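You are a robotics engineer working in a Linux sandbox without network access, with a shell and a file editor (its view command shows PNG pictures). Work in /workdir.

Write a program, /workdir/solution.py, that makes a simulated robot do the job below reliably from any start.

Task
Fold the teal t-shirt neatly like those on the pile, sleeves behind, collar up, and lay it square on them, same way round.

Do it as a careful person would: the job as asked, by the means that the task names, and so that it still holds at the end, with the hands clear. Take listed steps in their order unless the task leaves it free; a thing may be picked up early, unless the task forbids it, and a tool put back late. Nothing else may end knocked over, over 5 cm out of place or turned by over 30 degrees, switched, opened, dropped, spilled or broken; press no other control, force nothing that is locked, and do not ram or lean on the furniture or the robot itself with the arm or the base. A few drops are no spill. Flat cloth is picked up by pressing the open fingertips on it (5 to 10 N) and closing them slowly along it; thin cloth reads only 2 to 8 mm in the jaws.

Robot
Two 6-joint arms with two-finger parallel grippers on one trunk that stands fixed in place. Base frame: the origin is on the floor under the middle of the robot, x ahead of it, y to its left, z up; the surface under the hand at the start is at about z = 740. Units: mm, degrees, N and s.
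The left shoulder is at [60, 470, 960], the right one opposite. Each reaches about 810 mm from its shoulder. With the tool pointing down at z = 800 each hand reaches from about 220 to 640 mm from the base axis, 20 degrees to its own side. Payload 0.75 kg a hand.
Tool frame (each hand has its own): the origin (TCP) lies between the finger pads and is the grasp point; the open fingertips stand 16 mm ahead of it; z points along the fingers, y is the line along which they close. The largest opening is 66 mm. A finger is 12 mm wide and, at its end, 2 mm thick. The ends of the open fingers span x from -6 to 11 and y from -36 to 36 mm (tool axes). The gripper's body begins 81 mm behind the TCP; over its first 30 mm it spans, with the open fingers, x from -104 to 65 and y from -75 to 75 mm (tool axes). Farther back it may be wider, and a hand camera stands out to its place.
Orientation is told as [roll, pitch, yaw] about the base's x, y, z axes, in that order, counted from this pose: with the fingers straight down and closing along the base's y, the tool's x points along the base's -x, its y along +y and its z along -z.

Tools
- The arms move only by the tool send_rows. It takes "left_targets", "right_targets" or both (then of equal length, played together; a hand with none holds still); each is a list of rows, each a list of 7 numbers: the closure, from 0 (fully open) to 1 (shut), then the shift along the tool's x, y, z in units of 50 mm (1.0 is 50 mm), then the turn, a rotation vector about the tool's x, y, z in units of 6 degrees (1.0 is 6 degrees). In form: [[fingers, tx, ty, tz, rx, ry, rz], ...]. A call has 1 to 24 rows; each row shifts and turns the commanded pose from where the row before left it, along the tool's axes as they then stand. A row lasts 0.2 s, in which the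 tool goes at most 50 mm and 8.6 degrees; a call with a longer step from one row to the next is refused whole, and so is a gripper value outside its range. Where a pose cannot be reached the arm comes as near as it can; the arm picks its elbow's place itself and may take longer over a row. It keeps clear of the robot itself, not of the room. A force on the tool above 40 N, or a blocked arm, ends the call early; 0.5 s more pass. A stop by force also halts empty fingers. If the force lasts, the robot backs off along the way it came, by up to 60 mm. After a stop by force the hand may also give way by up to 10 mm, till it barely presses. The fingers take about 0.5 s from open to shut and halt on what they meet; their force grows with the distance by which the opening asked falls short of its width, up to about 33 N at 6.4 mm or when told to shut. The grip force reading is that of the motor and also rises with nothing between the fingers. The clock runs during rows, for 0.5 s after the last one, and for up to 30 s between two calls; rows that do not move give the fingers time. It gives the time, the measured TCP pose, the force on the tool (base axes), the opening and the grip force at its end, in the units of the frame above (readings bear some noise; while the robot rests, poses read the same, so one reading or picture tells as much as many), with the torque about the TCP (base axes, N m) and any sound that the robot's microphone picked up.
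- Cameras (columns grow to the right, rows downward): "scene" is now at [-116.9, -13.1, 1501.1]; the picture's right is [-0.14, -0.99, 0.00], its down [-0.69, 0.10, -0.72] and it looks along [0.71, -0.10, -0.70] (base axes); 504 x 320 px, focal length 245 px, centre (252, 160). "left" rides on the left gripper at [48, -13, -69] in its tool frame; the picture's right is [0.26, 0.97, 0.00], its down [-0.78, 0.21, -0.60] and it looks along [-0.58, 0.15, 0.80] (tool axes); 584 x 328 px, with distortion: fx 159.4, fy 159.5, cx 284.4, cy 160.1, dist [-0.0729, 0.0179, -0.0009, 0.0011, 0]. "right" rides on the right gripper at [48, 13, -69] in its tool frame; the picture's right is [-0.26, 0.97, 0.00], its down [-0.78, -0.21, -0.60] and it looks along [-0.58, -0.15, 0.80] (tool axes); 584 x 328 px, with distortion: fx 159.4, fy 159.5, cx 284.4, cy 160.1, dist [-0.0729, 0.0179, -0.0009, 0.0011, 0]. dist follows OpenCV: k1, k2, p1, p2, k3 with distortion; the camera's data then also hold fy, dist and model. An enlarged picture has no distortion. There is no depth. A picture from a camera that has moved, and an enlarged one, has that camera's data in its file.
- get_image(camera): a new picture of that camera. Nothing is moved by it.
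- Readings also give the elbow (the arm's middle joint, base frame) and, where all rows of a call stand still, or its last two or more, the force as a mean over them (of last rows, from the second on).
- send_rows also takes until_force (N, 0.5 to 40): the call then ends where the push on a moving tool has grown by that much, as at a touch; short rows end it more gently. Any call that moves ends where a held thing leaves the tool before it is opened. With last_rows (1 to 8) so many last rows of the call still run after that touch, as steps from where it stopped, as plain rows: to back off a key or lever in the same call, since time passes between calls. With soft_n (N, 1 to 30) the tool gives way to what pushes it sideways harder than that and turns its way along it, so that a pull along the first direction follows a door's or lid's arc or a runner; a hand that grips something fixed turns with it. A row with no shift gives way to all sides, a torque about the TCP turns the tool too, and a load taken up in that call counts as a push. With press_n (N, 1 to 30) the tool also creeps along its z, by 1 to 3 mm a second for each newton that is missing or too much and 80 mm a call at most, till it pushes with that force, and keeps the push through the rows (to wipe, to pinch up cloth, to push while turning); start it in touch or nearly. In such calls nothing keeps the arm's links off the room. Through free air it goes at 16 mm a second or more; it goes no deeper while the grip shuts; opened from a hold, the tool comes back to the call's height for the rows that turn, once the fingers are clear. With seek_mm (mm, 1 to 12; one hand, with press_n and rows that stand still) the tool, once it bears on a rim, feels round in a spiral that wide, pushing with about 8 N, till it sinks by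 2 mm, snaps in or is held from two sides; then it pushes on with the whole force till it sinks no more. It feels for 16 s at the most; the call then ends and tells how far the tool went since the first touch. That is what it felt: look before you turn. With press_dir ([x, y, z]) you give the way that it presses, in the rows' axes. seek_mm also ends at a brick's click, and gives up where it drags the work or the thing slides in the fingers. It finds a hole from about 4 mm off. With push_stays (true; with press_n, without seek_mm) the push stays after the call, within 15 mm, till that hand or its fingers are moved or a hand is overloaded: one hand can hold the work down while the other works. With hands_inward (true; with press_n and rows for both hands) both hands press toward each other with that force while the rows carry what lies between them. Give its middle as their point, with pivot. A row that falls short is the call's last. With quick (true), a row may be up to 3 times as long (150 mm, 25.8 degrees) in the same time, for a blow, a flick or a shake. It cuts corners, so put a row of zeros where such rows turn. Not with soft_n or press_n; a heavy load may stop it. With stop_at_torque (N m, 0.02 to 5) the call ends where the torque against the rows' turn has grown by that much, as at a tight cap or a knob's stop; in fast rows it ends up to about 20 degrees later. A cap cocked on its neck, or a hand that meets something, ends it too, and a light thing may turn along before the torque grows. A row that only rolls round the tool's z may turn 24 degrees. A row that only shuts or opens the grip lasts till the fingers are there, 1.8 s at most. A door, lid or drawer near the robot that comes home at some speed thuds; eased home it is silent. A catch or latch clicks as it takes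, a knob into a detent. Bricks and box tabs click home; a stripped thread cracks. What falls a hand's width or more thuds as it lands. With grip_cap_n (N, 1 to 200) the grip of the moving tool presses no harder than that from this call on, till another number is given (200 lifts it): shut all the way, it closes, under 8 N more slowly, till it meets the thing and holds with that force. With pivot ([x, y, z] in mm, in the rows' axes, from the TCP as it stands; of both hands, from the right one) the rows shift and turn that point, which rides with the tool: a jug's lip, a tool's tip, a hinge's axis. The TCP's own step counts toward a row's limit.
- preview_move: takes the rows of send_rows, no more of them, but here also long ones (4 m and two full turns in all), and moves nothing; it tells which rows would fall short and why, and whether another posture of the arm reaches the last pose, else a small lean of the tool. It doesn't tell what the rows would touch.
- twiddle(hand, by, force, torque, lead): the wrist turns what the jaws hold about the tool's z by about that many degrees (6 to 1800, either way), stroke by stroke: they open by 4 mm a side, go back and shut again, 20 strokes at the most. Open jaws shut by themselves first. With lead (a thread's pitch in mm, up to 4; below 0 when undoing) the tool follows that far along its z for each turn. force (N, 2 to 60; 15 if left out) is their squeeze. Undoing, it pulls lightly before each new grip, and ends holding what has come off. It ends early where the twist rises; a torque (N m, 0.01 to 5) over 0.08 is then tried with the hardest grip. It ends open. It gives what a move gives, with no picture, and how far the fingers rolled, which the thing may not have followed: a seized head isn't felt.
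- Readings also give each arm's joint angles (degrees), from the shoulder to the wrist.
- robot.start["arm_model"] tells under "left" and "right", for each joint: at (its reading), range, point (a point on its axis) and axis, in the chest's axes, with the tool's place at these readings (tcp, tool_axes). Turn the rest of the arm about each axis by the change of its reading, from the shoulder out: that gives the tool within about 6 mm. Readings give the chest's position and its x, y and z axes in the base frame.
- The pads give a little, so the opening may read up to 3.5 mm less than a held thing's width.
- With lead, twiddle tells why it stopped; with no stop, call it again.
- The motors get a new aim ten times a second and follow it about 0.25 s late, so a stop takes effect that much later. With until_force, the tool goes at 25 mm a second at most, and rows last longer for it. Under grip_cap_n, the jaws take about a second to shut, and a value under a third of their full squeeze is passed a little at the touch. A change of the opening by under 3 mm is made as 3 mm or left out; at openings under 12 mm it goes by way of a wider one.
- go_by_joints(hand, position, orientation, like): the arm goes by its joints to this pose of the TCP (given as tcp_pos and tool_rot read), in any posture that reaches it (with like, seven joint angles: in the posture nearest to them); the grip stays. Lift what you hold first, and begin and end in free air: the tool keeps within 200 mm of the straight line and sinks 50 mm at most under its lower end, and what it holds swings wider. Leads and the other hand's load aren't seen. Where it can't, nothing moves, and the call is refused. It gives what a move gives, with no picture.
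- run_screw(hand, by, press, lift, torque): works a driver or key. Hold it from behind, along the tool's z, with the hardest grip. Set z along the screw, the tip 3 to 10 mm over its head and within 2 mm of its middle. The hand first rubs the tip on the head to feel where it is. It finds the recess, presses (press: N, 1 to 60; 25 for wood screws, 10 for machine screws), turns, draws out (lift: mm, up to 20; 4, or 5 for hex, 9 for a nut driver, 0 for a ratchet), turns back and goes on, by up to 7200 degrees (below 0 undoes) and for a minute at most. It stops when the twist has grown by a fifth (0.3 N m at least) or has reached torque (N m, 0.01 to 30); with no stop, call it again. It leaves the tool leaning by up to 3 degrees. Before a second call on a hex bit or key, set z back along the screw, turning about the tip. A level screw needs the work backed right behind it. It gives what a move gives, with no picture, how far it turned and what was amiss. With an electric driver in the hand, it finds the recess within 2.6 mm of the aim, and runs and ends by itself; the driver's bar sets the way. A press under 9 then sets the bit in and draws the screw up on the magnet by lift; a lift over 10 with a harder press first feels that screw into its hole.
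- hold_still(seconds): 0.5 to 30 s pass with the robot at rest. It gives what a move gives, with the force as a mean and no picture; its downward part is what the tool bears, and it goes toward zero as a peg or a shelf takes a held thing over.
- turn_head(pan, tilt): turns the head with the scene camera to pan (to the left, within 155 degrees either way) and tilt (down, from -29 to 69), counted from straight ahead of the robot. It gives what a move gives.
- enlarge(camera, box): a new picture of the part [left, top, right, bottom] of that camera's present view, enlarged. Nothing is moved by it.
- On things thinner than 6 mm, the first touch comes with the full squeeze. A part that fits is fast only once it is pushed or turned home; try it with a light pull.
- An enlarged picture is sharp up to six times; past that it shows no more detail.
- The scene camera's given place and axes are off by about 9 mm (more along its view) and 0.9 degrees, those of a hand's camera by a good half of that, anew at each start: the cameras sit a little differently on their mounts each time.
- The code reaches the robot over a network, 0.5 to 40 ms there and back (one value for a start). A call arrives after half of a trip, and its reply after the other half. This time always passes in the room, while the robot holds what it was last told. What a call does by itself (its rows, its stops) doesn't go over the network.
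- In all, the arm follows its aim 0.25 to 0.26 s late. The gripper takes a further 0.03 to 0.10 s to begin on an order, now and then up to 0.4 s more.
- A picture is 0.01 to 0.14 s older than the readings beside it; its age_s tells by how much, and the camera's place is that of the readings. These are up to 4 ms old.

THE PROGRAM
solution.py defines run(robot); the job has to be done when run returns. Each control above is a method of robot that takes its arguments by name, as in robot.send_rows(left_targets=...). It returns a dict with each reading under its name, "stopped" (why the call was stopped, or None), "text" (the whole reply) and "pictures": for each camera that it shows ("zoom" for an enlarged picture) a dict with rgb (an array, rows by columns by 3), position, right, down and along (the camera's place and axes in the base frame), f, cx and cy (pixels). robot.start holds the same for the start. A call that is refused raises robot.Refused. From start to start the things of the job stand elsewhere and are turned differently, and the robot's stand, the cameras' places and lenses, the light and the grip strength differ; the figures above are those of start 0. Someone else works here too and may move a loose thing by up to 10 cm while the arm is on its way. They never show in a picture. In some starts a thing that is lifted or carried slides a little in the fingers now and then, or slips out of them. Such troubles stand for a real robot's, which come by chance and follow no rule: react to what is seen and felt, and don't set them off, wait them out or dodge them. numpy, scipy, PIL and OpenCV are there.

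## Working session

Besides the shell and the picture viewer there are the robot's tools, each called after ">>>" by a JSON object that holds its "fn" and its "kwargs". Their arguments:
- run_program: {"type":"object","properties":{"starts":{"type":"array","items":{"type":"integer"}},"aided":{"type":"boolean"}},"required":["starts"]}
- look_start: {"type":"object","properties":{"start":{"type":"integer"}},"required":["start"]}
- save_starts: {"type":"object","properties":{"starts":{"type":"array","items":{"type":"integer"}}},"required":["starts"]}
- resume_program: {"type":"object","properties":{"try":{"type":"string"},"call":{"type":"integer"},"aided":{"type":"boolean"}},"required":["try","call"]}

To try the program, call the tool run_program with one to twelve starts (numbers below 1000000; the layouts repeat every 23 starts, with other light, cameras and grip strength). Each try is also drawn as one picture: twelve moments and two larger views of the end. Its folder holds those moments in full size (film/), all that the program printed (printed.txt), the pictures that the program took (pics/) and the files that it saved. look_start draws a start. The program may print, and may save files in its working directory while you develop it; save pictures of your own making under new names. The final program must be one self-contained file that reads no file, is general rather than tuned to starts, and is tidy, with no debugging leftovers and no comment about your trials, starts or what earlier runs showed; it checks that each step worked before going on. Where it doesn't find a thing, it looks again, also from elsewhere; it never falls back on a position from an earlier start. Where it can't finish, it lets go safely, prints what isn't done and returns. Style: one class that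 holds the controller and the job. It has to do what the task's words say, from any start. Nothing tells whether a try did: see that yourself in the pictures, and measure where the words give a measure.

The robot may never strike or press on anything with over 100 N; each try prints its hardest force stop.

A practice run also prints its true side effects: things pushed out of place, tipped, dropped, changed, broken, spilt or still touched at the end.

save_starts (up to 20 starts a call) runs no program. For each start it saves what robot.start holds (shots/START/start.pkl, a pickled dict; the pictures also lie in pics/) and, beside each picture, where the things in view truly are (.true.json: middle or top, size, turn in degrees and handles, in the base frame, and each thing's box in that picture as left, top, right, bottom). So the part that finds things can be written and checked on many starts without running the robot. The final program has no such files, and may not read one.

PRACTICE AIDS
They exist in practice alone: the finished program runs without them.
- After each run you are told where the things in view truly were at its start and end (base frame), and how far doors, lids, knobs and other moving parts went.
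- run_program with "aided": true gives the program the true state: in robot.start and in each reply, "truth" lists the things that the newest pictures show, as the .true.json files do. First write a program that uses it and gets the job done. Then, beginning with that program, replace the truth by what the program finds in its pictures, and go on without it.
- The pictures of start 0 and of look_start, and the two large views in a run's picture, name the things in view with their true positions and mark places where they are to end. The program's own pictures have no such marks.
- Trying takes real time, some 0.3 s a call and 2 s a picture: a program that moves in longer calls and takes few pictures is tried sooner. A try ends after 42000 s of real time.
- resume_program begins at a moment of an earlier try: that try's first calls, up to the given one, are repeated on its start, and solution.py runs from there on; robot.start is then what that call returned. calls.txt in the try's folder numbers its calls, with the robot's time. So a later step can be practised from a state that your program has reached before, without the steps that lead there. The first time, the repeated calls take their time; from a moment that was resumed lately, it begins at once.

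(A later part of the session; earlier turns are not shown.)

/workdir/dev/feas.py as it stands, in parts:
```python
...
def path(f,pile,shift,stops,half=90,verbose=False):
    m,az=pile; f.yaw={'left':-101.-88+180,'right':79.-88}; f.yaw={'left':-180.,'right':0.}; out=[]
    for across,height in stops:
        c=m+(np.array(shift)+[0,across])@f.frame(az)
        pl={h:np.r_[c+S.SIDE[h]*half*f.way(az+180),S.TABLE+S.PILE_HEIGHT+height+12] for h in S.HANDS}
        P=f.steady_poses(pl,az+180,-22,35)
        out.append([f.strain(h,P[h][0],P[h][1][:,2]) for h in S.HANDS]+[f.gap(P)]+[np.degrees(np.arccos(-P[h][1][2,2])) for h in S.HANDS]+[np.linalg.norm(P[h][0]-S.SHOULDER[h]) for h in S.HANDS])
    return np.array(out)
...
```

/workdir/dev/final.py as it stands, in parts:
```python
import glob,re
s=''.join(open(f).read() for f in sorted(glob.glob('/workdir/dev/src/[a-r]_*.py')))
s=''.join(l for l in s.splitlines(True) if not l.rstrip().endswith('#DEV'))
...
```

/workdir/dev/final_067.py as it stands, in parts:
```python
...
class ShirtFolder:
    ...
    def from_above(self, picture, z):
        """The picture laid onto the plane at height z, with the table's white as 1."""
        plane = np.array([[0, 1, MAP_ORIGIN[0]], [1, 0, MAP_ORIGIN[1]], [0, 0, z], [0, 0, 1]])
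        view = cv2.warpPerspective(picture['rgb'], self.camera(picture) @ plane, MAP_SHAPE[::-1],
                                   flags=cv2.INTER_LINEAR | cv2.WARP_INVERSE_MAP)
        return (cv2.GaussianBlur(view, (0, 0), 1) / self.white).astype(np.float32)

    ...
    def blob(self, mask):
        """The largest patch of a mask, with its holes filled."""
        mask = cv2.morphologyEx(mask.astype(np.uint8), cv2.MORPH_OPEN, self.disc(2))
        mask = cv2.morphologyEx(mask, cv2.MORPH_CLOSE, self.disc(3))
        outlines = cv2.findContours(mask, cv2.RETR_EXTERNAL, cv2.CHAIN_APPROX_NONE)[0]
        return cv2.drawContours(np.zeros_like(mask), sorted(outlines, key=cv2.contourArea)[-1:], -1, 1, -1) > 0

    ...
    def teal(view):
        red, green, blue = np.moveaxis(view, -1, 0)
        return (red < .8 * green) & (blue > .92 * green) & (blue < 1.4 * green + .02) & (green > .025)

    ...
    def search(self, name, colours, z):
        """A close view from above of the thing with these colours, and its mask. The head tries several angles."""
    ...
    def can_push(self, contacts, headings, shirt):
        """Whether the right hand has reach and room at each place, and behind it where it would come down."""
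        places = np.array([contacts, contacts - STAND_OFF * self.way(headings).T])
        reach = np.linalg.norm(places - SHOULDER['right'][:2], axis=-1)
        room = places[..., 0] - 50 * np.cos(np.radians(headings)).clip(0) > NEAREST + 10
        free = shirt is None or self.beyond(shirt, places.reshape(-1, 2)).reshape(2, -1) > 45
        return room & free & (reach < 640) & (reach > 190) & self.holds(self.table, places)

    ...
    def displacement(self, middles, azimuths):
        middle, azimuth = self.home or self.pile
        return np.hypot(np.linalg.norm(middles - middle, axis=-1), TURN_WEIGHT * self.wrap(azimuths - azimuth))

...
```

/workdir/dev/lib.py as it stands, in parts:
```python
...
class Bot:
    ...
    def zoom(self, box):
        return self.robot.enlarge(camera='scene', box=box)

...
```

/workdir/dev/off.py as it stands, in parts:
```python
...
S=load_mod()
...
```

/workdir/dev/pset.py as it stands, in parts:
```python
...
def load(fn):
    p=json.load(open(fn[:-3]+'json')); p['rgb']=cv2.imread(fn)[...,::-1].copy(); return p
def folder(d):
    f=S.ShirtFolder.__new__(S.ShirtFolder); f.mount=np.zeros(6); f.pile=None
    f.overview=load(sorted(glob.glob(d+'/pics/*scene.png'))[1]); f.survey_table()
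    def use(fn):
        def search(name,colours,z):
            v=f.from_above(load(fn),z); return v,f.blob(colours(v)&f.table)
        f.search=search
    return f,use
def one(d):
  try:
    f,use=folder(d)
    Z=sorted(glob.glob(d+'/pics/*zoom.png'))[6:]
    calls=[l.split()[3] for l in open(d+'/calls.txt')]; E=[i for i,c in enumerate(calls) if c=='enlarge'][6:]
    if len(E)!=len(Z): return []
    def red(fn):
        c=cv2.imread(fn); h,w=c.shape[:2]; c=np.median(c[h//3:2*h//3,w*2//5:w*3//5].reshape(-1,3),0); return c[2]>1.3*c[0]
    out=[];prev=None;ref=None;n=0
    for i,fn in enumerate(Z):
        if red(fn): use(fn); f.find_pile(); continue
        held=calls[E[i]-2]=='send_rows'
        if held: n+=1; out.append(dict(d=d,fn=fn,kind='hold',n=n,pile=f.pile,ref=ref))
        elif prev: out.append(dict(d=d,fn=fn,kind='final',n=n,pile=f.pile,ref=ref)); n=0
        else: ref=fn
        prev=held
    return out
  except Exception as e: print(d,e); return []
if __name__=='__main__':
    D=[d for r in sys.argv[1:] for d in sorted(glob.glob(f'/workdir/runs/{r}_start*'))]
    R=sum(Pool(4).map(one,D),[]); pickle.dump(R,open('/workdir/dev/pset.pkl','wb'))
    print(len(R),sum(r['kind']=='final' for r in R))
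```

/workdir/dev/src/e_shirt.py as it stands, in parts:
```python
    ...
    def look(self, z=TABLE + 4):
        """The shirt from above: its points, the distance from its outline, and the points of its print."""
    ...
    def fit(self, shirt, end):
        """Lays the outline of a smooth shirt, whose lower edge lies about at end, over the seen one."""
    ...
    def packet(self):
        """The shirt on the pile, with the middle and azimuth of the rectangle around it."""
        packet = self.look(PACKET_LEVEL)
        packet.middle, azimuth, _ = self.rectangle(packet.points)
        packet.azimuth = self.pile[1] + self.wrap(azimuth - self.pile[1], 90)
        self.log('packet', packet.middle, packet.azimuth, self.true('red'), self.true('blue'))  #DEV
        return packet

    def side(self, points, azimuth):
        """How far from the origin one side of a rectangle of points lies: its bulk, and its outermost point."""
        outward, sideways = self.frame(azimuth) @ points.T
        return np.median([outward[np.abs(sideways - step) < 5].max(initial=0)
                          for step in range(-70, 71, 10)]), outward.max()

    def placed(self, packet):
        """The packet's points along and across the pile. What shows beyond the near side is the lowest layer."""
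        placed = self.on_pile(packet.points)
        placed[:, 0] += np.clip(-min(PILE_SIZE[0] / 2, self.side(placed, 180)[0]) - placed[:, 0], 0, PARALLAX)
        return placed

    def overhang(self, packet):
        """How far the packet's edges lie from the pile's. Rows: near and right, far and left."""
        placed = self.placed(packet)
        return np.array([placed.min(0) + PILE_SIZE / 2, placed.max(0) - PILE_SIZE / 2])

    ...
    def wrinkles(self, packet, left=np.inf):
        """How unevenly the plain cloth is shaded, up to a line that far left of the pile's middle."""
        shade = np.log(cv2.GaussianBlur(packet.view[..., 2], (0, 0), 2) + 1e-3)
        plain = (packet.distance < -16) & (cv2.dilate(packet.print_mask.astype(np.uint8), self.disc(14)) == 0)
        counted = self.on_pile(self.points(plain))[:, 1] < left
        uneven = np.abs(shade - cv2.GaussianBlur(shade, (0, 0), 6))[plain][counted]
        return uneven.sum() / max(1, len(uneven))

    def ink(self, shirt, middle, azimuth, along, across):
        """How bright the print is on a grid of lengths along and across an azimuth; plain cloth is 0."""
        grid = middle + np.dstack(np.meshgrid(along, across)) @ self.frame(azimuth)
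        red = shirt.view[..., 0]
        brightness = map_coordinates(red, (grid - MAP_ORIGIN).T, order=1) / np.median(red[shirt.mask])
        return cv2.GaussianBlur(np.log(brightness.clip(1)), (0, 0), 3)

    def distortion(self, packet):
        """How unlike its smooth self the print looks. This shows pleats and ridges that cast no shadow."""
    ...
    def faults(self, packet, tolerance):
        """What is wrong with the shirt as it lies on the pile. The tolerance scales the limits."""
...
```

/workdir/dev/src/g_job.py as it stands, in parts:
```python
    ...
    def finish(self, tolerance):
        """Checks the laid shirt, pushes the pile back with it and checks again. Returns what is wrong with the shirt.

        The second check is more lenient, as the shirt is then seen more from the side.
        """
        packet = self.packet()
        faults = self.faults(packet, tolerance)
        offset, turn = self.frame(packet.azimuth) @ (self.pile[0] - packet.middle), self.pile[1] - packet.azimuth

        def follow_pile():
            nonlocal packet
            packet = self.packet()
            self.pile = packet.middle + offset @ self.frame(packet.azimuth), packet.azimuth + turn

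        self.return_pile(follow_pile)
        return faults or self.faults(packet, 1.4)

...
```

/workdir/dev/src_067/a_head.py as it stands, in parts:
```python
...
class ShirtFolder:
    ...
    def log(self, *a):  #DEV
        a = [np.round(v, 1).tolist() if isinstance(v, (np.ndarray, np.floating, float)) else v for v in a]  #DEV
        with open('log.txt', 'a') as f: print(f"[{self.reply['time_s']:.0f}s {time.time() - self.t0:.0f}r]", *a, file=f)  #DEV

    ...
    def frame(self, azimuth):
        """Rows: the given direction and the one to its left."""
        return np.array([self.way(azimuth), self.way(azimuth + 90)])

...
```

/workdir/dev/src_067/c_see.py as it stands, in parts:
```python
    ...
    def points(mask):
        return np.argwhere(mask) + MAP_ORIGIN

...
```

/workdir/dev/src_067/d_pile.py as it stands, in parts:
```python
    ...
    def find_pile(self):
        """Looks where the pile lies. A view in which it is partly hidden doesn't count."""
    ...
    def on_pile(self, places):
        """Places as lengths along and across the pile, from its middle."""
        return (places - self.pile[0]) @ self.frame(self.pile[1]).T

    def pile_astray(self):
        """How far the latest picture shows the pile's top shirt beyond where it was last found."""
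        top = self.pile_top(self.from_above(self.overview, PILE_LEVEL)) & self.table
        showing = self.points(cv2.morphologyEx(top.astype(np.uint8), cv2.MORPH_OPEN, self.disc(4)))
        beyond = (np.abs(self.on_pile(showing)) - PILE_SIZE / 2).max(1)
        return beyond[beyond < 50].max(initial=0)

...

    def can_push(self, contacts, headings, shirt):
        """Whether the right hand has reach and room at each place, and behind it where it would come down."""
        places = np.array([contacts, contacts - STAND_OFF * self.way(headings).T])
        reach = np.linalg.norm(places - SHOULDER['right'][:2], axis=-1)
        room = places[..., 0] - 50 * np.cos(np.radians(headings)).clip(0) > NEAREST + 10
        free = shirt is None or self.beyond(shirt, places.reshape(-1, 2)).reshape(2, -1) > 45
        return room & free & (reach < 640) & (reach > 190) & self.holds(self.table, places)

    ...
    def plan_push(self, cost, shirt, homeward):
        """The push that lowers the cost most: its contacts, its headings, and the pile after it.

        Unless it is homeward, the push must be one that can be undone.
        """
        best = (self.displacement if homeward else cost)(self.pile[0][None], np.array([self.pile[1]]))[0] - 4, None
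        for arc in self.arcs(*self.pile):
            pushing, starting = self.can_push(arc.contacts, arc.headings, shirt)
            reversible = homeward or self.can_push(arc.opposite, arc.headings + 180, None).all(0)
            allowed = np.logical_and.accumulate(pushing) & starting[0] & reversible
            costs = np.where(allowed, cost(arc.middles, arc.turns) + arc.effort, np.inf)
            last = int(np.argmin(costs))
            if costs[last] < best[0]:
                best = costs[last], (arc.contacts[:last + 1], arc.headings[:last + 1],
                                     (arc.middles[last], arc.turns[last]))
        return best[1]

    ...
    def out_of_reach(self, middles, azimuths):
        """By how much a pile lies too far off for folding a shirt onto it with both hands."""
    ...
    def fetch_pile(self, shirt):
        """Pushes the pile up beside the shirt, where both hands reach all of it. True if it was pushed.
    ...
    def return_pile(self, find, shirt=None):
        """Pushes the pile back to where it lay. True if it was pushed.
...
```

View /workdir/pics/a.png

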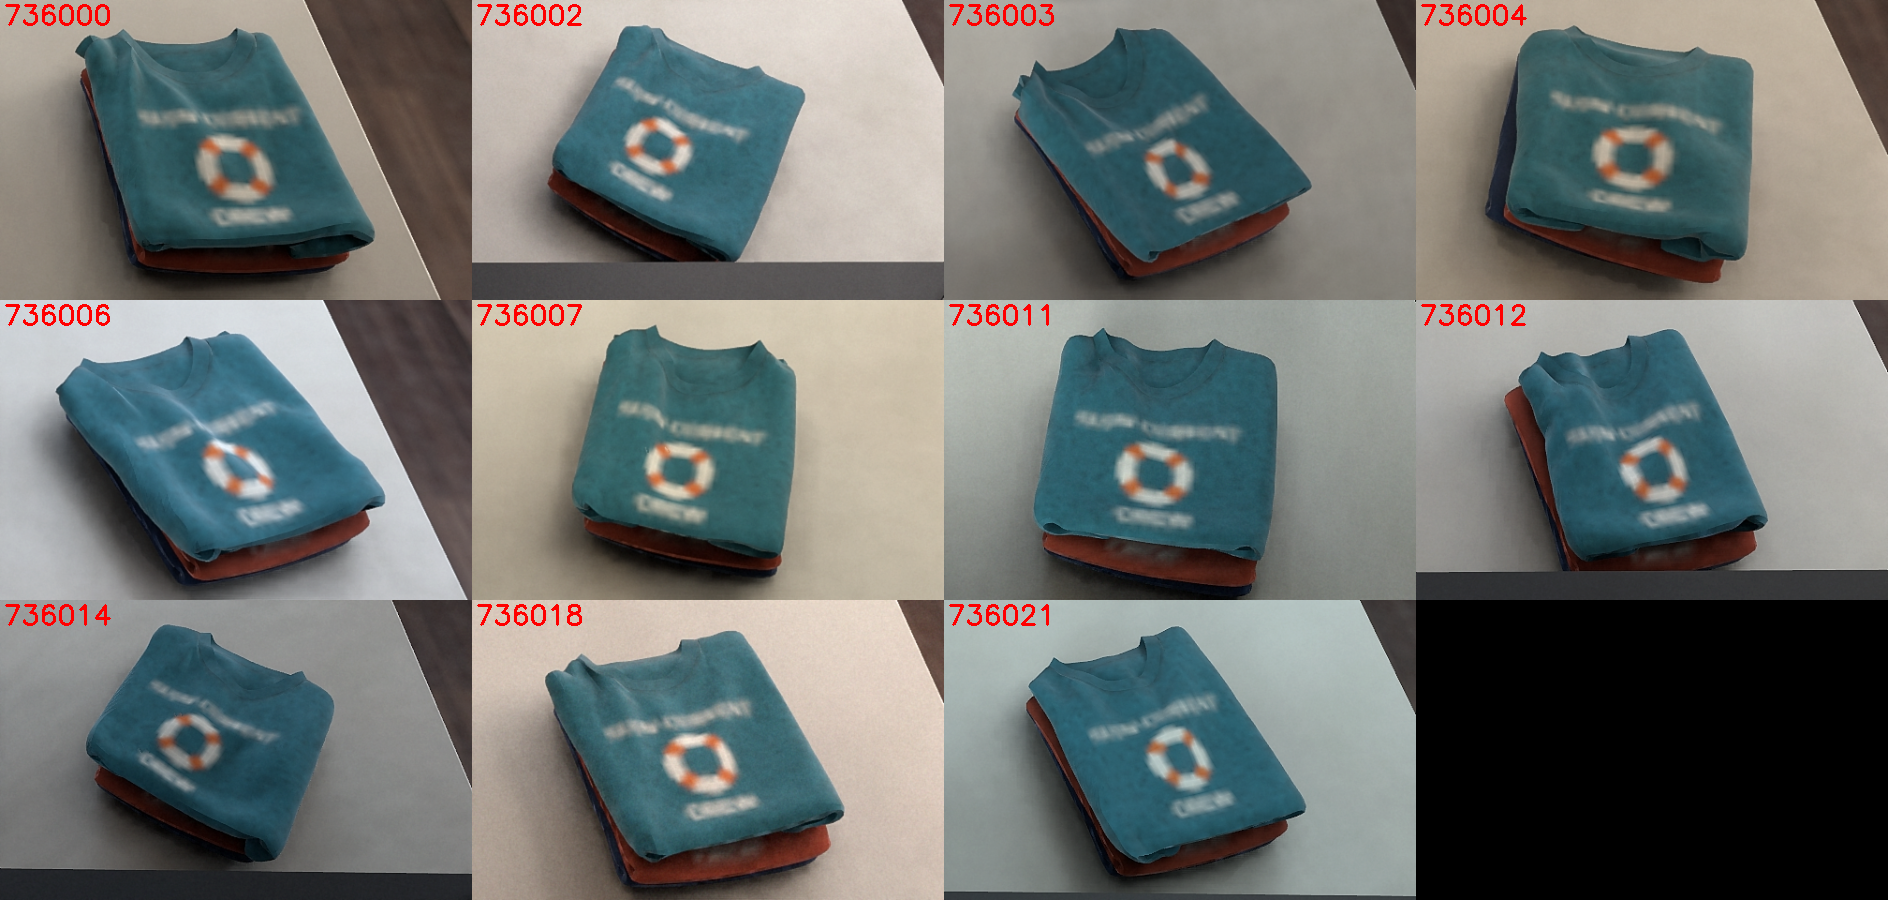

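View /workdir/pics/b.png

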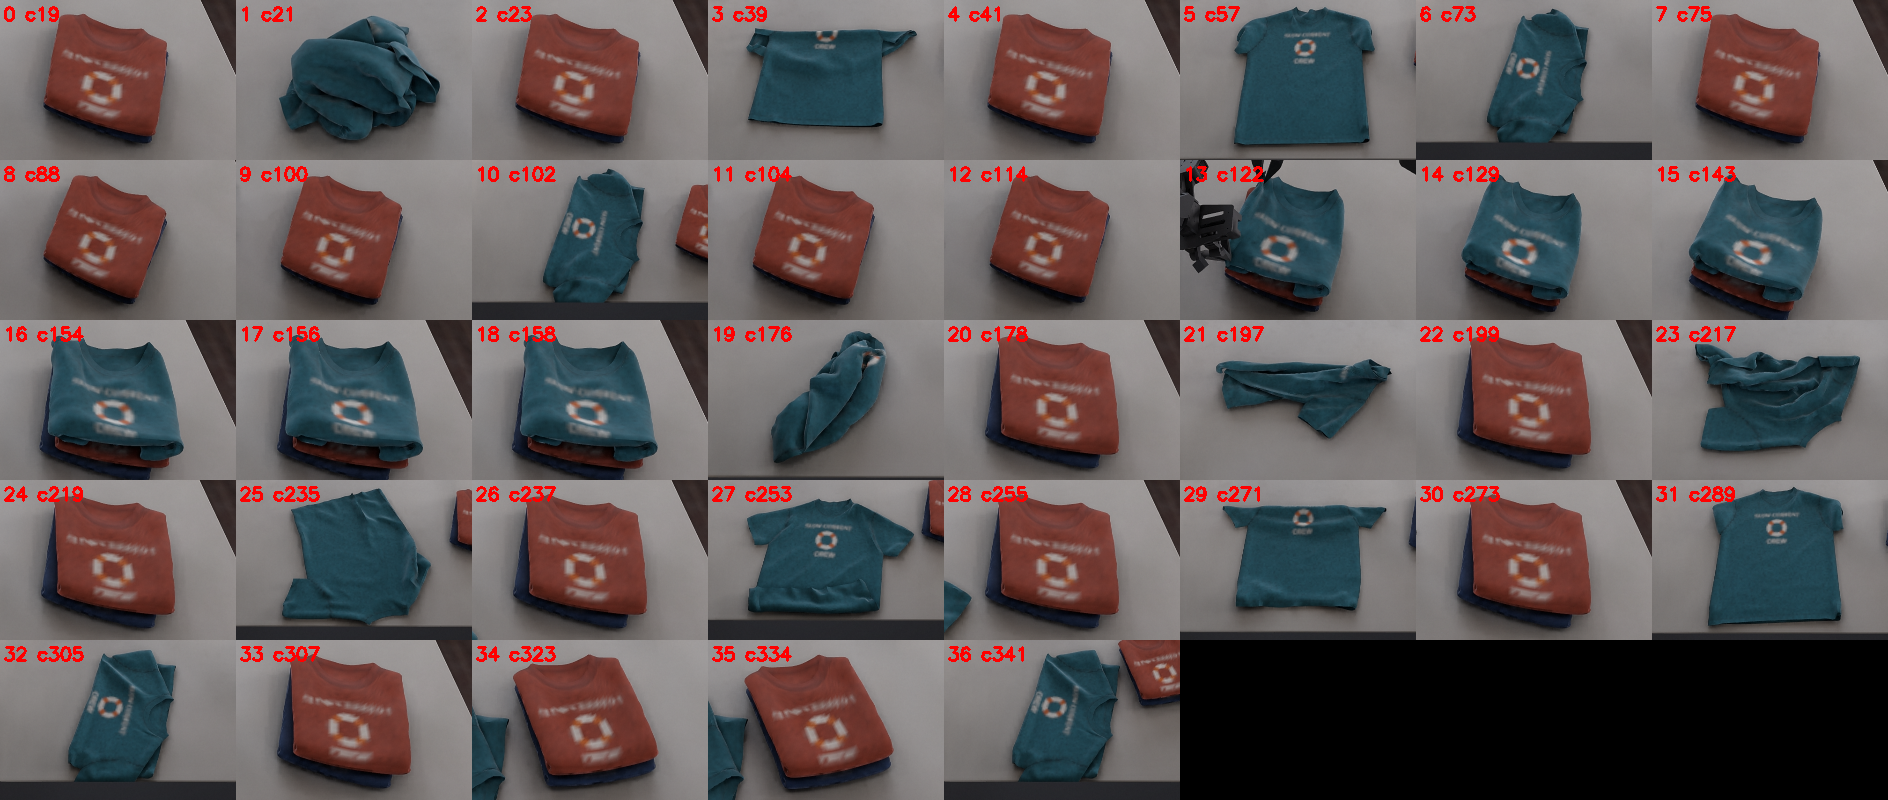

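```bash
cd /workdir && cat > dev/f20.py <<'E'
import sys;sys.path.insert(0,'/workdir/dev')
from pset import *
d='/workdir/runs/067_start736020'; f,use=folder(d); Z=sorted(glob.glob(d+'/pics/*zoom.png'))[6:]
ov=lambda fn:load([s for s in sorted(glob.glob(d+'/pics/*scene.png')) if s<fn][-1])
if __name__=='__main__':
    T=f.points(f.table); print('table',T.min(0),T.max(0))
    use(Z[5]); sh=f.look(); fl=f.fit(sh,S.HEM); f.motif=f.ink(sh,fl.origin,fl.azimuth,*S.MOTIF)
    use(Z[12]); f.find_pile()
    def rep(p):
        T=f.frame(p.azimuth-f.pile[1]).T; pts=f.placed(p)@T; pr=f.on_pile(p.printed)@T; size=np.ptp(pts,axis=0); mid=(pts.min(0)+pts.max(0))/2
        print('size',(size-S.PILE_SIZE).round(),'over',f.overhang(p).round().ravel(),'out',[round(np.ptp(f.side(pts-mid,t))) for t in (90,180,270)],'turn %.1f fill %.2f'%(p.azimuth-f.pile[1],len(pts)/size.prod()),'print',len(pr),(pr.mean(0)-mid+[25,0]).round(),'wr %.0f dist %.0f astray %.0f'%(f.wrinkles(p)*1000,f.distortion(p)*1000,f.pile_astray()),f.faults(p,.92),f.faults(p,1.4))
    for i in (13,14): use(Z[i]); f.overview=ov(Z[i]); p=f.packet(); rep(p)
    off,turn=f.frame(p.azimuth)@(f.pile[0]-p.middle),f.pile[1]-p.azimuth
    for i in (15,16): use(Z[i]); f.overview=ov(Z[i]); e=f.packet(); f.pile=e.middle+off@f.frame(e.azimuth),e.azimuth+turn; print(f.pile); rep(e)
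    use(Z[0]); f.find_pile(); home=f.pile
    pp=f.plan_push
    def plan(cost,shirt,hw):
        r=pp(cost,shirt,hw); print('   from',f.pile[0].round(),round(f.pile[1]),'->',r and (r[0][0].round(),round(r[1][0]),r[2][0].round(),round(r[2][1]),round(float(f.out_of_reach(*r[2])))))
        return r
    f.plan_push=plan; f.push=lambda *a:None; fp=f.find_pile
    for si,pi in ((6,7),(6,8),(32,33),(32,34),(32,35)):
        use(Z[si]); sh=f.look(); use(Z[pi]); fp(); f.find_pile=lambda:None; f.home=home; print('fetch',pi)
        try: f.fetch_pile(sh)
        except RuntimeError as e: print(e)
    use(Z[35]); fp(); print('return with shirt'); f.return_pile(lambda:None,sh); print('without'); f.return_pile(lambda:None)
E
python3 dev/f20.py; cat dev/feas.py; sed -n 1,60p dev/plan3.py
```

```text
table [ 140. -604.] [898. 530.]
size [10. -1.] over [ 0. -3.  8. -4.] out [4, 2, 2] turn -0.9 fill 0.86 print 4546 [-17.   3.] wr 27 dist 79 astray 9 [] []
size [7. 5.] over [ 0. -4.  7.  1.] out [1, 0, 2] turn -0.1 fill 0.90 print 4527 [-16.  -1.] wr 24 dist 89 astray 10 [] []
(array([ 567.52906715, -297.10654758]), -26.793853759765625)
size [13.  6.] over [-3. -5. 10.  1.] out [1, 3, 2] turn -0.1 fill 0.88 print 4174 [-16.  -1.] wr 25 dist 140 astray 14 ['it is not smooth'] []
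(array([ 545.39323507, -370.18368156]), -9.578475952148438)
size [10. 15.] over [-1. -9.  9.  6.] out [7, 1, 1] turn -0.1 fill 0.87 print 3998 [-15.  -7.] wr 27 dist 179 astray 10 ['it is not smooth'] []
fetch 7
   from [ 541. -362.] -20 -> (array([ 633., -433.]), 159, array([ 411., -251.]), -43, -20)
fetch 8
   from [ 401. -270.] -28 -> (array([ 358., -350.]), 62, array([ 438., -199.]), -28, -23)
fetch 33
   from [ 545. -380.] -10 -> (array([ 646., -438.]), 167, array([ 397., -285.]), -54, -16)
fetch 34
   from [ 547. -162.] 13 -> (array([ 560., -253.]), 103, array([ 543., -147.]), 13, 67)
   from [ 543. -147.] 13 -> None
the pile cannot be brought within reach of both hands
fetch 35
   from [ 545. -153.] 16 -> None
the pile cannot be brought within reach of both hands
return with shirt
   from [ 545. -153.] 16 -> None
without
   from [ 545. -153.] 16 -> (array([528., -63.]), 286, array([ 556., -212.]), 16, 138)
   from [ 556. -212.] 16 -> (array([ 571., -114.]), 284, array([ 556., -370.]), -16, 209)
import sys;sys.path.insert(0,'/workdir/dev')
from off import *
def path(f,pile,shift,stops,half=90,verbose=False):
    m,az=pile; f.yaw={'left':-101.-88+180,'right':79.-88}; f.yaw={'left':-180.,'right':0.}; out=[]
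    for across,height in stops:
        c=m+(np.array(shift)+[0,across])@f.frame(az)
        pl={h:np.r_[c+S.SIDE[h]*half*f.way(az+180),S.TABLE+S.PILE_HEIGHT+height+12] for h in S.HANDS}
        P=f.steady_poses(pl,az+180,-22,35)
        out.append([f.strain(h,P[h][0],P[h][1][:,2]) for h in S.HANDS]+[f.gap(P)]+[np.degrees(np.arccos(-P[h][1][2,2])) for h in S.HANDS]+[np.linalg.norm(P[h][0]-S.SHOULDER[h]) for h in S.HANDS])
    return np.array(out)
STOPS=[*S.LIFT,(250,295),*[s for st in S.LAY for s in st]]
if __name__=='__main__':
    f=folder(); np.set_printoptions(linewidth=200,suppress=True)
    for pile,shift in (((513,-230,-49),0),((519,-245,-48),0),((519,-245,-48),14),((502,-222,-38),26),((430,-238,-37),26),((340,-188,-8),0)):
        print(pile,shift,'oor',f.out_of_reach(np.array(pile[:2],float),np.array(float(pile[2])))); print(path(f,(np.array(pile[:2]),pile[2]),[shift,0],STOPS).T.round())
    print(STOPS)
import sys;sys.path.insert(0,'/workdir/dev')
import re,ast,glob,os,pickle,time,numpy as np
sys.path.insert(0,'/workdir'); import solution as S
from multiprocessing import Pool
C={}
for run in ('039','041','043','044'):
    for d in glob.glob(f'/workdir/runs/{run}_start*'):
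        s=int(d.split('start')[1])
        for l in open(d+'/log.txt'):
            m=re.search(r'\] table (\S+) (\S+) (\S+) (\S+)',l)
            if m: tb=[float(v) for v in m.groups()]
            m=re.search(r'\] pile (\[.*?\]) (\S+)',l)
            if m: pile=(np.array(ast.literal_eval(m[1])),float(m[2]))
            if '] look' in l: fn=f"{d}/look{int(l.split()[3]):02d}.pkl"
            if '] push ' in l: C[s%23]=(fn,pile,tb); break
r=lambda p:f'({p[0][0]:.0f},{p[0][1]:.0f},{p[1]:.0f})'
def one(k):
    fn,home,tb=C[k]; pic,mount,white,T,z=pickle.load(open(fn,'rb')); f=S.ShirtFolder.__new__(S.ShirtFolder); f.mount=mount; f.white=white
    f.near=max(S.NEAREST,tb[0]+8); f.table=np.zeros(S.MAP_SHAPE,bool); f.table[:int(tb[1]-141),int(tb[2]+621):int(tb[3]+619)]=True
    v=f.from_above(pic,z); m=f.blob(f.teal(v)); f.search=lambda *a:(v,m); f.picture=None; f.shots=k; f.truth=[]; f.log=lambda *a:None; f.peek=lambda *a:None; os.chdir('/tmp'); shirt=f.look()
    rng=np.random.default_rng(k); out=[]; ex=''
    for n in range(int(sys.argv[1])):
        f.pile=home; f.home=None; hs=[]
        def push(c,h):
            g=min(1,.3+len(c)/30); f.pile=f.pile[0]+rng.normal(0,[7,11*g])@f.frame(h[-1]),f.pile[1]+rng.normal(0,5*g)+(10*g if 130<h[0]<180 else 0); f.pile=f.pile[0]+(130<h[0]<180)*np.array([12,10])@f.frame(h[-1]),f.pile[1]; hs.append(f'h{h[0]:.0f}/{5*len(c)}{r(f.pile)}')
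        f.push=push; f.find_pile=lambda:None
        try: f.fetch_pile(shirt)
        except RuntimeError: hs.append('FAIL')
        a=len(hs); az=f.pile[1]; hs.append('|'); t=time.time(); f.return_pile(lambda:None); d=f.displacement(*f.pile)
        out.append(f'{a}+{len(hs)-a-1}:{d:.0f}')
        if d>42 or len(hs)>5 or 'FAIL' in hs: ex+='\n      '+' '.join(hs)
    return f'L{k:2d} {r(home)} az {az:.0f} '+' '.join(out)+f' t{time.time()-t:.1f}'+ex
if __name__=='__main__':
    for o in Pool().map(one,[int(v) for v in sys.argv[2].split(',')] if len(sys.argv)>2 else sorted(C)): print(o)
```

```bash
cd /workdir && cat > dev/plan4.py <<'E'
import sys
import re,ast,glob,os,pickle,time,types,numpy as np
from multiprocessing import Pool
src=open('/workdir/dev/final_067.py').read()
def module(lim):
    m=types.ModuleType('S'); exec(src.replace('(reach < 640)',f'(reach < [[640], [{lim}]])'),m.__dict__); return m
C={}
for run in ('039','041','043','044'):
    for d in glob.glob(f'/workdir/runs/{run}_start*'):
        s=int(d.split('start')[1])
        for l in open(d+'/log.txt'):
            m=re.search(r'\] table (\S+) (\S+) (\S+) (\S+)',l)
            if m: tb=[float(v) for v in m.groups()]
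            m=re.search(r'\] pile (\[.*?\]) (\S+)',l)
            if m: pile=(np.array(ast.literal_eval(m[1])),float(m[2]))
            if '] look' in l: fn=f"{d}/look{int(l.split()[3]):02d}.pkl"
            if '] push ' in l: C[s%23]=(fn,pile,tb); break
r=lambda p:f'({p[0][0]:.0f},{p[0][1]:.0f},{p[1]:.0f})'
def one(a):
    k,lim=a; S=module(lim)
    fn,home,tb=C[k]; pic,mount,white,T,z=pickle.load(open(fn,'rb')); f=S.ShirtFolder.__new__(S.ShirtFolder); f.mount=mount; f.white=white
    f.near=max(S.NEAREST,tb[0]+8); f.table=np.zeros(S.MAP_SHAPE,bool); f.table[:int(tb[1]-141),int(tb[2]+621):int(tb[3]+619)]=True
    v=f.from_above(pic,z); m=f.blob(f.teal(v)); f.search=lambda *a:(v,m); shirt=f.look()
    out=[]; ex=''
    for n in range(int(sys.argv[1])):
        rng=np.random.default_rng(100*k+n)
        f.pile=(home[0]+rng.normal(0,12,2),home[1]+rng.normal(0,6)) if n else home; f.home=home if n else None; hs=[r(f.pile)]
        def push(c,h):
            g=min(1,.3+len(c)/30)
            if n:
                f.pile=f.pile[0]+rng.normal(0,[7,11*g])@f.frame(h[-1]),f.pile[1]+rng.normal(0,5*g)+(10*g if 130<h[0]<180 else 0); f.pile=f.pile[0]+(130<h[0]<180)*np.array([12,10])@f.frame(h[-1]),f.pile[1]
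            hs.append(f'h{h[0]:.0f}/{5*len(c)}{r(f.pile)}')
        f.push=push; f.find_pile=lambda:None
        try: f.fetch_pile(shirt)
        except RuntimeError: hs.append('FAIL')
        a=len(hs); hs.append('|'); f.return_pile(lambda:None); d=f.displacement(*f.pile)
        out.append(f'{a-1}+{len(hs)-a-1}')
        if d>42 or len(hs)>7 or 'FAIL' in hs or not n: ex+='\n      '+' '.join(hs)+f' d{d:.0f}'
    return f'L{k:2d} lim {lim} table y {tb[2]} '+' '.join(out)+ex
if __name__=='__main__':
    K=[int(v) for v in sys.argv[3].split(',')] if len(sys.argv)>3 else sorted(C)
    for o in Pool().map(one,[(k,int(l)) for k in K for l in sys.argv[2].split(',')]): print(o)
E
time OMP_NUM_THREADS=1 timeout 550 python3 dev/plan4.py 16 640,672
```

```text
L 0 lim 640 table y -542.0 1+1 1+1 1+1 1+1 1+1 1+1 1+1 1+1 1+1 1+1 1+1 1+1 1+1 1+1 2+2 1+1
      (340,-358,1) h91/175(353,-179,-9) | h261/175(340,-358,1) d1
L 0 lim 672 table y -542.0 1+1 1+1 1+1 1+1 1+1 1+1 1+1 1+1 1+1 1+1 1+1 1+1 1+1 1+1 2+2 1+1
      (340,-358,1) h91/175(353,-179,-9) | h261/175(340,-358,1) d1
L 1 lim 640 table y -575.0 1+1 1+1 1+1 1+1 1+1 1+1 1+1 1+2 1+1 1+1 1+1 2+1 1+1 2+1 1+1 1+1
      (320,-268,-14) h76/75(338,-191,-12) | h257/75(320,-268,-14) d0
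L 1 lim 672 table y -575.0 1+1 1+1 1+1 1+1 1+1 1+1 1+1 1+2 1+1 1+1 1+1 2+1 1+1 2+1 1+1 1+1
      (320,-268,-14) h76/75(338,-191,-12) | h257/75(320,-268,-14) d0
L 3 lim 640 table y -563.0 1+1 1+1 1+1 1+1 1+1 1+1 1+2 1+1 1+1 1+1 1+1 1+1 1+1 1+1 1+1 1+1
      (406,-272,22) h111/120(382,-150,0) | h272/120(408,-272,22) d2
L 3 lim 672 table y -563.0 1+1 1+1 1+1 1+1 1+1 1+1 1+2 1+1 1+1 1+1 1+1 1+1 1+1 1+1 1+1 1+1
      (406,-272,22) h111/120(382,-150,0) | h272/120(408,-272,22) d2
L 4 lim 640 table y -580.0 1+1 1+1 2+1 1+1 1+1 1+1 2+1 1+1 1+1 1+1 1+1 1+1 1+1 1+1 1+1 1+1
      (448,-315,-18) h72/160(467,-149,-12) | h258/160(448,-315,-18) d1
L 4 lim 672 table y -580.0 1+1 1+1 2+1 1+1 1+1 1+1 2+1 1+1 1+1 1+1 1+1 1+1 1+1 1+1 1+1 1+1
      (448,-315,-18) h72/170(476,-141,-11) | h258/170(448,-314,-18) d1
L 5 lim 640 table y -590.0 1+1 1+1 1+1 1+1 1+1 1+1 1+1 1+1 1+1 1+1 1+1 1+1 1+1 1+1 1+1 1+1
      (358,-413,0) h90/235(379,-174,-10) | h261/235(359,-413,0) d1
L 5 lim 672 table y -590.0 1+1 1+1 1+1 1+1 1+1 1+1 1+1 1+1 1+1 1+1 1+1 1+1 1+1 1+1 1+1 1+1
      (358,-413,0) h90/235(379,-174,-10) | h261/235(359,-413,0) d1
L 6 lim 640 table y -582.0 1+1 1+1 1+1 1+1 1+1 1+1 1+1 1+1 1+1 1+1 1+1 1+1 1+1 1+1 1+1 1+1
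      (445,-390,20) h108/225(432,-163,-13) | h259/225(447,-390,20) d3
L 6 lim 672 table y -582.0 1+1 1+1 1+1 1+1 1+1 1+1 1+1 1+1 1+1 1+1 1+1 1+1 1+1 1+1 1+1 1+1
      (445,-390,20) h108/225(432,-163,-13) | h259/225(447,-390,20) d3
L 8 lim 640 table y -550.0 1+1 1+1 1+1 1+1 1+1 1+1 1+1 2+1 1+1 1+1 1+1 1+1 1+1 1+1 1+1 1+1
      (426,-383,-10) h80/240(467,-141,-10) | h260/240(426,-383,-10) d0
L 8 lim 672 table y -550.0 1+1 1+1 1+1 1+1 1+1 1+1 1+1 2+1 1+1 1+1 1+1 1+1 1+1 1+1 1+1 1+1
      (426,-383,-10) h80/240(467,-141,-10) | h260/240(426,-383,-10) d0
L 9 lim 640 table y -549.0 1+1 1+1 1+1 1+1 1+1 1+1 1+1 1+1 1+1 1+1 1+1 1+1 1+1 1+1 1+1 1+1
      (389,-246,9) h98/95(379,-147,3) | h273/95(389,-246,9) d1
L 9 lim 672 table y -549.0 1+1 1+1 1+1 1+1 1+1 1+1 1+1 1+1 1+1 1+1 1+1 1+1 1+1 1+1 1+1 1+1
      (389,-246,9) h98/95(379,-147,3) | h273/95(389,-246,9) d1
L10 lim 640 table y -537.0 1+1 1+2 1+1 2+2 2+2 1+2 2+1 1+1 1+2 2+2 2+2 2+4 3+2 2+2 2+2 1+2
      (534,-300,-11) h166/125(420,-240,-42) | h-40/125(535,-297,-11) d3
      (548,-324,-6) h85/180(507,-129,16) FAIL | h285/170(515,-295,-10) d20
      (526,-295,-22) h157/120(396,-238,-22) h68/45(400,-189,-17) | h256/145(421,-340,29) h28/120(510,-271,17) h285/85(515,-351,4) h92/50(516,-295,-10) d19
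L10 lim 672 table y -537.0 1+1 1+2 2+2 2+2 2+1 1+2 1+1 1+1 1+2 2+2 1+2 2+4 4+2 2+2 1+1 1+2
      (534,-300,-11) h166/125(420,-240,-42) | h-40/125(535,-297,-11) d3
      (526,-295,-22) h157/120(396,-238,-22) h68/45(400,-189,-17) | h256/145(421,-340,29) h28/120(510,-271,17) h285/85(515,-351,4) h92/50(516,-295,-10) d19
      (529,-301,-2) h88/155(548,-162,-9) h79/5(548,-162,-8) h81/10(538,-153,-12) h166/25(490,-152,-13) | h257/145(477,-293,-15) h-14/50(530,-306,-8) d9
L12 lim 640 table y -557.0 1+1 1+1 1+1 1+1 1+1 1+1 1+1 1+1 1+1 1+1 1+1 2+1 1+1 1+1 1+1 1+1
      (328,-253,12) h99/85(327,-163,-10) | h262/85(330,-253,12) d2
      (305,-251,27) h114/105(281,-136,6) FAIL | h276/120(301,-268,6) d32
L12 lim 672 table y -557.0 1+1 1+1 1+1 1+1 1+1 1+1 1+1 1+1 1+1 1+1 1+1 2+1 1+1 1+1 1+1 1+1
      (328,-253,12) h99/85(327,-163,-10) | h262/85(330,-253,12) d2
      (305,-251,27) h114/105(281,-136,6) FAIL | h276/120(301,-268,6) d32
L13 lim 640 table y -573.0 1+1 2+1 1+1 1+2 1+2 1+1 1+1 1+1 1+1 1+1 1+2 1+1 1+2 1+1 1+1 2+1
      (446,-354,-24) h67/200(479,-150,-12) | h258/200(445,-354,-24) d1
L13 lim 672 table y -573.0 1+1 1+1 1+1 1+2 1+1 1+1 1+1 1+1 1+1 1+1 1+1 1+1 1+1 1+1 1+1 1+1
      (446,-354,-24) h67/210(479,-140,-11) | h258/210(445,-354,-24) d1
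L15 lim 640 table y -548.0 1+1 1+1 1+1 1+1 1+1 1+1 1+1 1+1 1+1 4+1 1+1 1+1 1+1 1+1 1+1 1+1
      (420,-283,32) h120/140(379,-146,3) | h275/140(423,-282,32) d3
L15 lim 672 table y -548.0 1+1 1+1 1+1 1+1 1+1 1+1 1+1 1+1 1+1 4+1 1+1 1+1 1+1 1+1 1+1 1+1
      (420,-283,32) h120/140(379,-146,3) | h275/140(423,-282,32) d3
L16 lim 640 table y -564.0 1+1 1+1 1+1 1+1 1+1 1+1 1+1 1+1 1+1 1+1 1+1 1+1 1+1 1+1 1+1 1+1
      (383,-324,29) h117/165(344,-161,-1) | h270/165(386,-324,29) d3
L16 lim 672 table y -564.0 1+1 1+1 1+1 1+1 1+1 1+1 1+1 1+1 1+1 1+1 1+1 1+1 1+1 1+1 1+1 1+1
      (383,-324,29) h117/165(344,-161,-1) | h270/165(386,-324,29) d3
L17 lim 640 table y -583.0 1+1 1+1 1+1 1+1 1+1 1+1 1+1 1+1 1+1 1+1 1+1 1+1 1+1 1+1 1+1 1+1
      (467,-317,14) h103/170(463,-143,-10) | h261/170(469,-317,14) d2
L17 lim 672 table y -583.0 1+1 1+1 1+1 1+1 1+1 1+1 1+1 1+1 1+1 1+1 1+1 1+1 1+1 1+1 1+1 1+1
      (467,-317,14) h103/170(463,-143,-10) | h261/170(469,-317,14) d2
L18 lim 640 table y -524.0 1+1 1+1 1+1 1+1 1+1 1+1 1+1 1+1 1+1 1+1 1+1 1+1 1+1 1+1 1+1 1+1
      (423,-257,9) h98/105(420,-148,-4) | h267/105(424,-257,9) d1
L18 lim 672 table y -524.0 1+1 1+1 1+1 1+1 1+1 1+1 1+1 1+1 1+1 1+1 1+1 1+1 1+1 1+1 1+1 1+1
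      (423,-257,9) h98/105(420,-148,-4) | h267/105(424,-257,9) d1
L19 lim 640 table y -513.0 1+1 1+1 1+1 1+1 1+1 1+1 1+1 1+2 1+1 1+1 2+2 1+1 1+1 1+1 1+1 1+1
      (464,-215,19) h107/85(451,-126,-1) | h271/85(466,-214,19) d2
L19 lim 672 table y -513.0 1+1 1+1 1+1 1+1 1+1 1+1 1+1 1+2 1+1 1+1 2+1 1+1 1+1 1+1 1+1 1+1
      (464,-215,19) h107/85(451,-126,-1) | h271/85(466,-214,19) d2
L20 lim 640 table y -620.0 1+1 4+2 2+2 1+2 1+1 2+2 2+4 1+2 1+1 1+2 2+2 2+1 2+2 2+2 1+2 2+2
      (527,-339,-19) h159/145(409,-244,-40) | h-39/145(528,-337,-19) d2
      (529,-354,-9) h82/205(499,-152,-3) h85/5(501,-153,-7) h171/25(462,-167,-6) h83/25(467,-127,-7) | h263/195(453,-335,-14) h-15/70(532,-353,-19) d15
      (535,-350,-29) h150/165(387,-230,-21) h69/30(407,-188,-19) | h249/50(398,-243,-33) h-33/150(511,-350,-38) h54/20(531,-315,-32) h241/20(516,-335,-26) d15
L20 lim 672 table y -620.0 1+1 1+1 2+2 1+2 1+1 2+2 2+4 1+2 1+1 1+2 2+2 2+2 2+2 2+2 1+2 2+2
      (527,-339,-19) h159/145(409,-244,-40) | h-39/145(528,-337,-19) d2
      (535,-350,-29) h150/165(387,-230,-21) h69/30(407,-188,-19) | h249/50(398,-243,-33) h-33/150(511,-350,-38) h54/20(531,-315,-32) h241/20(516,-335,-26) d15
L21 lim 640 table y -567.0 1+1 1+1 1+1 1+1 1+1 1+1 1+2 1+1 1+1 1+1 1+1 1+1 1+1 1+1 1+1 1+1
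      (349,-276,18) h106/100(339,-173,-5) | h267/100(351,-276,18) d2
L21 lim 672 table y -567.0 1+1 1+1 1+1 1+1 1+1 1+1 1+2 1+1 1+1 1+1 1+1 1+1 1+1 1+1 1+1 1+1
      (349,-276,18) h106/100(339,-173,-5) | h267/100(351,-276,18) d2
L22 lim 640 table y -539.0 1+1 1+1 1+1 1+1 1+1 1+1 1+1 1+1 1+1 2+1 1+1 1+1 1+1 1+1 1+1 1+1
      (423,-276,11) h100/130(411,-142,-0) | h271/130(424,-276,11) d1
L22 lim 672 table y -539.0 1+1 1+1 1+1 1+1 1+1 1+1 1+1 1+1 1+1 2+1 1+1 1+1 1+1 1+1 1+1 1+1
      (423,-276,11) h100/130(411,-142,-0) | h271/130(424,-276,11) d1
real	3m7.508s
user	6m0.959s
sys	0m0.480s
```

```bash
cd /workdir && python3 - <<'E'
def sub(fn,a,b):
    fn='/workdir/dev/src/'+fn; s=open(fn).read(); assert s.count(a)==1,(fn,a); open(fn,'w').write(s.replace(a,b))
sub('d_pile.py',"def can_push(self, contacts, headings, shirt):","def can_push(self, contacts, headings, shirt, stretched=False):")
sub('d_pile.py',"(reach < 640)","(reach < (675 if stretched else 640))")
sub('d_pile.py',"self.can_push(arc.contacts, arc.headings, shirt)","self.can_push(arc.contacts, arc.headings, shirt, stretched=not homeward)")
sub('g_job.py',"self.faults(packet, 1.4)","self.faults(packet, 1.8)")
E
python3 dev/final.py && awk 'length>120' solution.py; diff dev/final_067.py solution.py
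sed -i "s#/workdir/dev/final_067.py#/workdir/solution.py#" dev/plan4.py; OMP_NUM_THREADS=1 timeout 500 python3 dev/plan4.py 40 0 10,20,4,13
cat > /tmp/t.py <<'E'
import sys;sys.path.insert(0,'/workdir/dev')
from f20 import *
use(Z[0]); f.find_pile(); home=f.pile; use(Z[32]); sh=f.look(); f.find_pile=lambda:None; f.push=lambda c,h:print('  push',c[0].round(),round(h[0]),'to',f.pile[0].round(),round(f.pile[1]),end='')
for dx,dy,da in ((0,0,0),(10,10,0),(20,20,0),(30,20,0),(0,20,3),(15,25,5),(-10,25,0)):
    f.home=home; f.pile=np.array([545.+dx,-380+dy]),-10.+da; print(dx,dy,da,end='')
    try: f.fetch_pile(sh); print()
    except RuntimeError as e: print(e)
E
python3 /tmp/t.py
```

```text
1102 lines
392c392
<     def can_push(self, contacts, headings, shirt):
---
>     def can_push(self, contacts, headings, shirt, stretched=False):
398c398
<         return room & free & (reach < 640) & (reach > 190) & self.holds(self.table, places)
---
>         return room & free & (reach < (675 if stretched else 640)) & (reach > 190) & self.holds(self.table, places)
423c423
<             pushing, starting = self.can_push(arc.contacts, arc.headings, shirt)
---
>             pushing, starting = self.can_push(arc.contacts, arc.headings, shirt, stretched=not homeward)
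1076c1076
<         return faults or self.faults(packet, 1.4)
---
>         return faults or self.faults(packet, 1.8)
L10 lim 0 table y -537.0 1+1 1+2 1+1 2+2 2+2 1+2 2+1 2+2 1+2 2+2 2+2 2+4 4+2 2+2 2+2 2+2 1+1 2+3 2+2 1+2 2+2 1+3 1+1 1+1 1+2 2+2 2+2 2+2 2+3 1+2 1+2 1+2 2+3 1+1 1+2 2+2 2+1 1+3 1+1 2+2
      (534,-300,-11) h166/125(420,-240,-42) | h-40/125(535,-297,-11) d3
      (548,-324,-6) h85/180(507,-129,16) FAIL | h285/170(515,-295,-10) d20
      (526,-295,-22) h157/120(396,-238,-22) h68/45(400,-189,-17) | h256/145(421,-340,29) h28/120(510,-271,17) h285/85(515,-351,4) h92/50(516,-295,-10) d19
      (529,-301,-2) h88/160(533,-152,4) h92/15(531,-143,4) h91/5(522,-140,-1) h177/35(465,-142,-3) | h267/145(476,-284,-5) h-6/55(533,-304,-7) d8
L20 lim 0 table y -620.0 1+1 2+2 2+2 1+2 1+1 2+2 2+4 1+2 2+2 1+2 2+2 2+2 2+2 2+2 1+2 2+2 1+1 2+2 1+2 1+1 1+1 1+2 1+2 2+2 1+1 1+1 1+2 2+2 2+2 1+3 1+3 1+2 1+2 1+2 2+3 2+2 1+1 2+2 2+2 1+1
      (527,-339,-19) h159/145(409,-244,-40) | h-39/145(528,-337,-19) d2
      (535,-350,-29) h150/165(387,-230,-21) h69/30(407,-188,-19) | h249/50(398,-243,-33) h-33/150(511,-350,-38) h54/20(531,-315,-32) h241/20(516,-335,-26) d15
L 4 lim 0 table y -580.0 1+1 1+1 2+1 1+1 1+1 1+1 2+1 1+1 1+1 1+1 1+1 1+1 1+1 1+1 1+1 1+1 1+1 3+1 1+1 1+1 1+1 1+1 2+1 1+1 1+1 1+1 1+1 1+1 1+1 1+1 1+3 1+1 1+1 1+1 1+1 1+1 1+2 3+1 1+1 1+1
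      (448,-315,-18) h72/160(467,-149,-12) | h258/160(448,-315,-18) d1
L13 lim 0 table y -573.0 1+1 2+1 1+1 1+2 1+2 1+1 1+1 1+1 1+1 1+1 1+2 1+1 1+2 1+1 1+1 2+1 1+1 2+1 1+1 1+1 1+1 1+2 1+1 1+1 1+1 1+1 1+1 1+1 1+1 3+1 1+1 1+1 1+1 1+1 1+1 1+1 1+1 1+3 1+1 1+1
      (446,-354,-24) h67/200(479,-150,-12) | h258/200(445,-354,-24) d1
0 0 0  push [ 646. -438.] 168 to [ 393. -282.] -54
10 10 0  push [ 657. -427.] 168 to [ 404. -269.] -51
20 20 0  push [ 667. -416.] 168 to [ 407. -260.] -48
30 20 0  push [ 678. -415.] 168 to [ 411. -246.] -42
0 20 3  push [ 559. -454.] 84 to [ 517. -155.] 5  push [ 630. -184.] 183 to [ 457. -152.] -9
15 25 5  push [ 666. -404.] 173 to [ 421. -292.] -42  push [ 360. -360.] 48 to [ 485. -222.] -42
-10 25 0  push [ 544. -449.] 81 to [ 519. -159.] 2  push [ 631. -194.] 180 to [ 455. -153.] -11
```

```bash
cd /workdir && python3 -m py_compile solution.py && cp solution.py dev/final_068.py && cp -r dev/src dev/src_068 && md5sum solution.py
```

```text
6282ce0bd09635f3842a7be91caab6d6  solution.py
```

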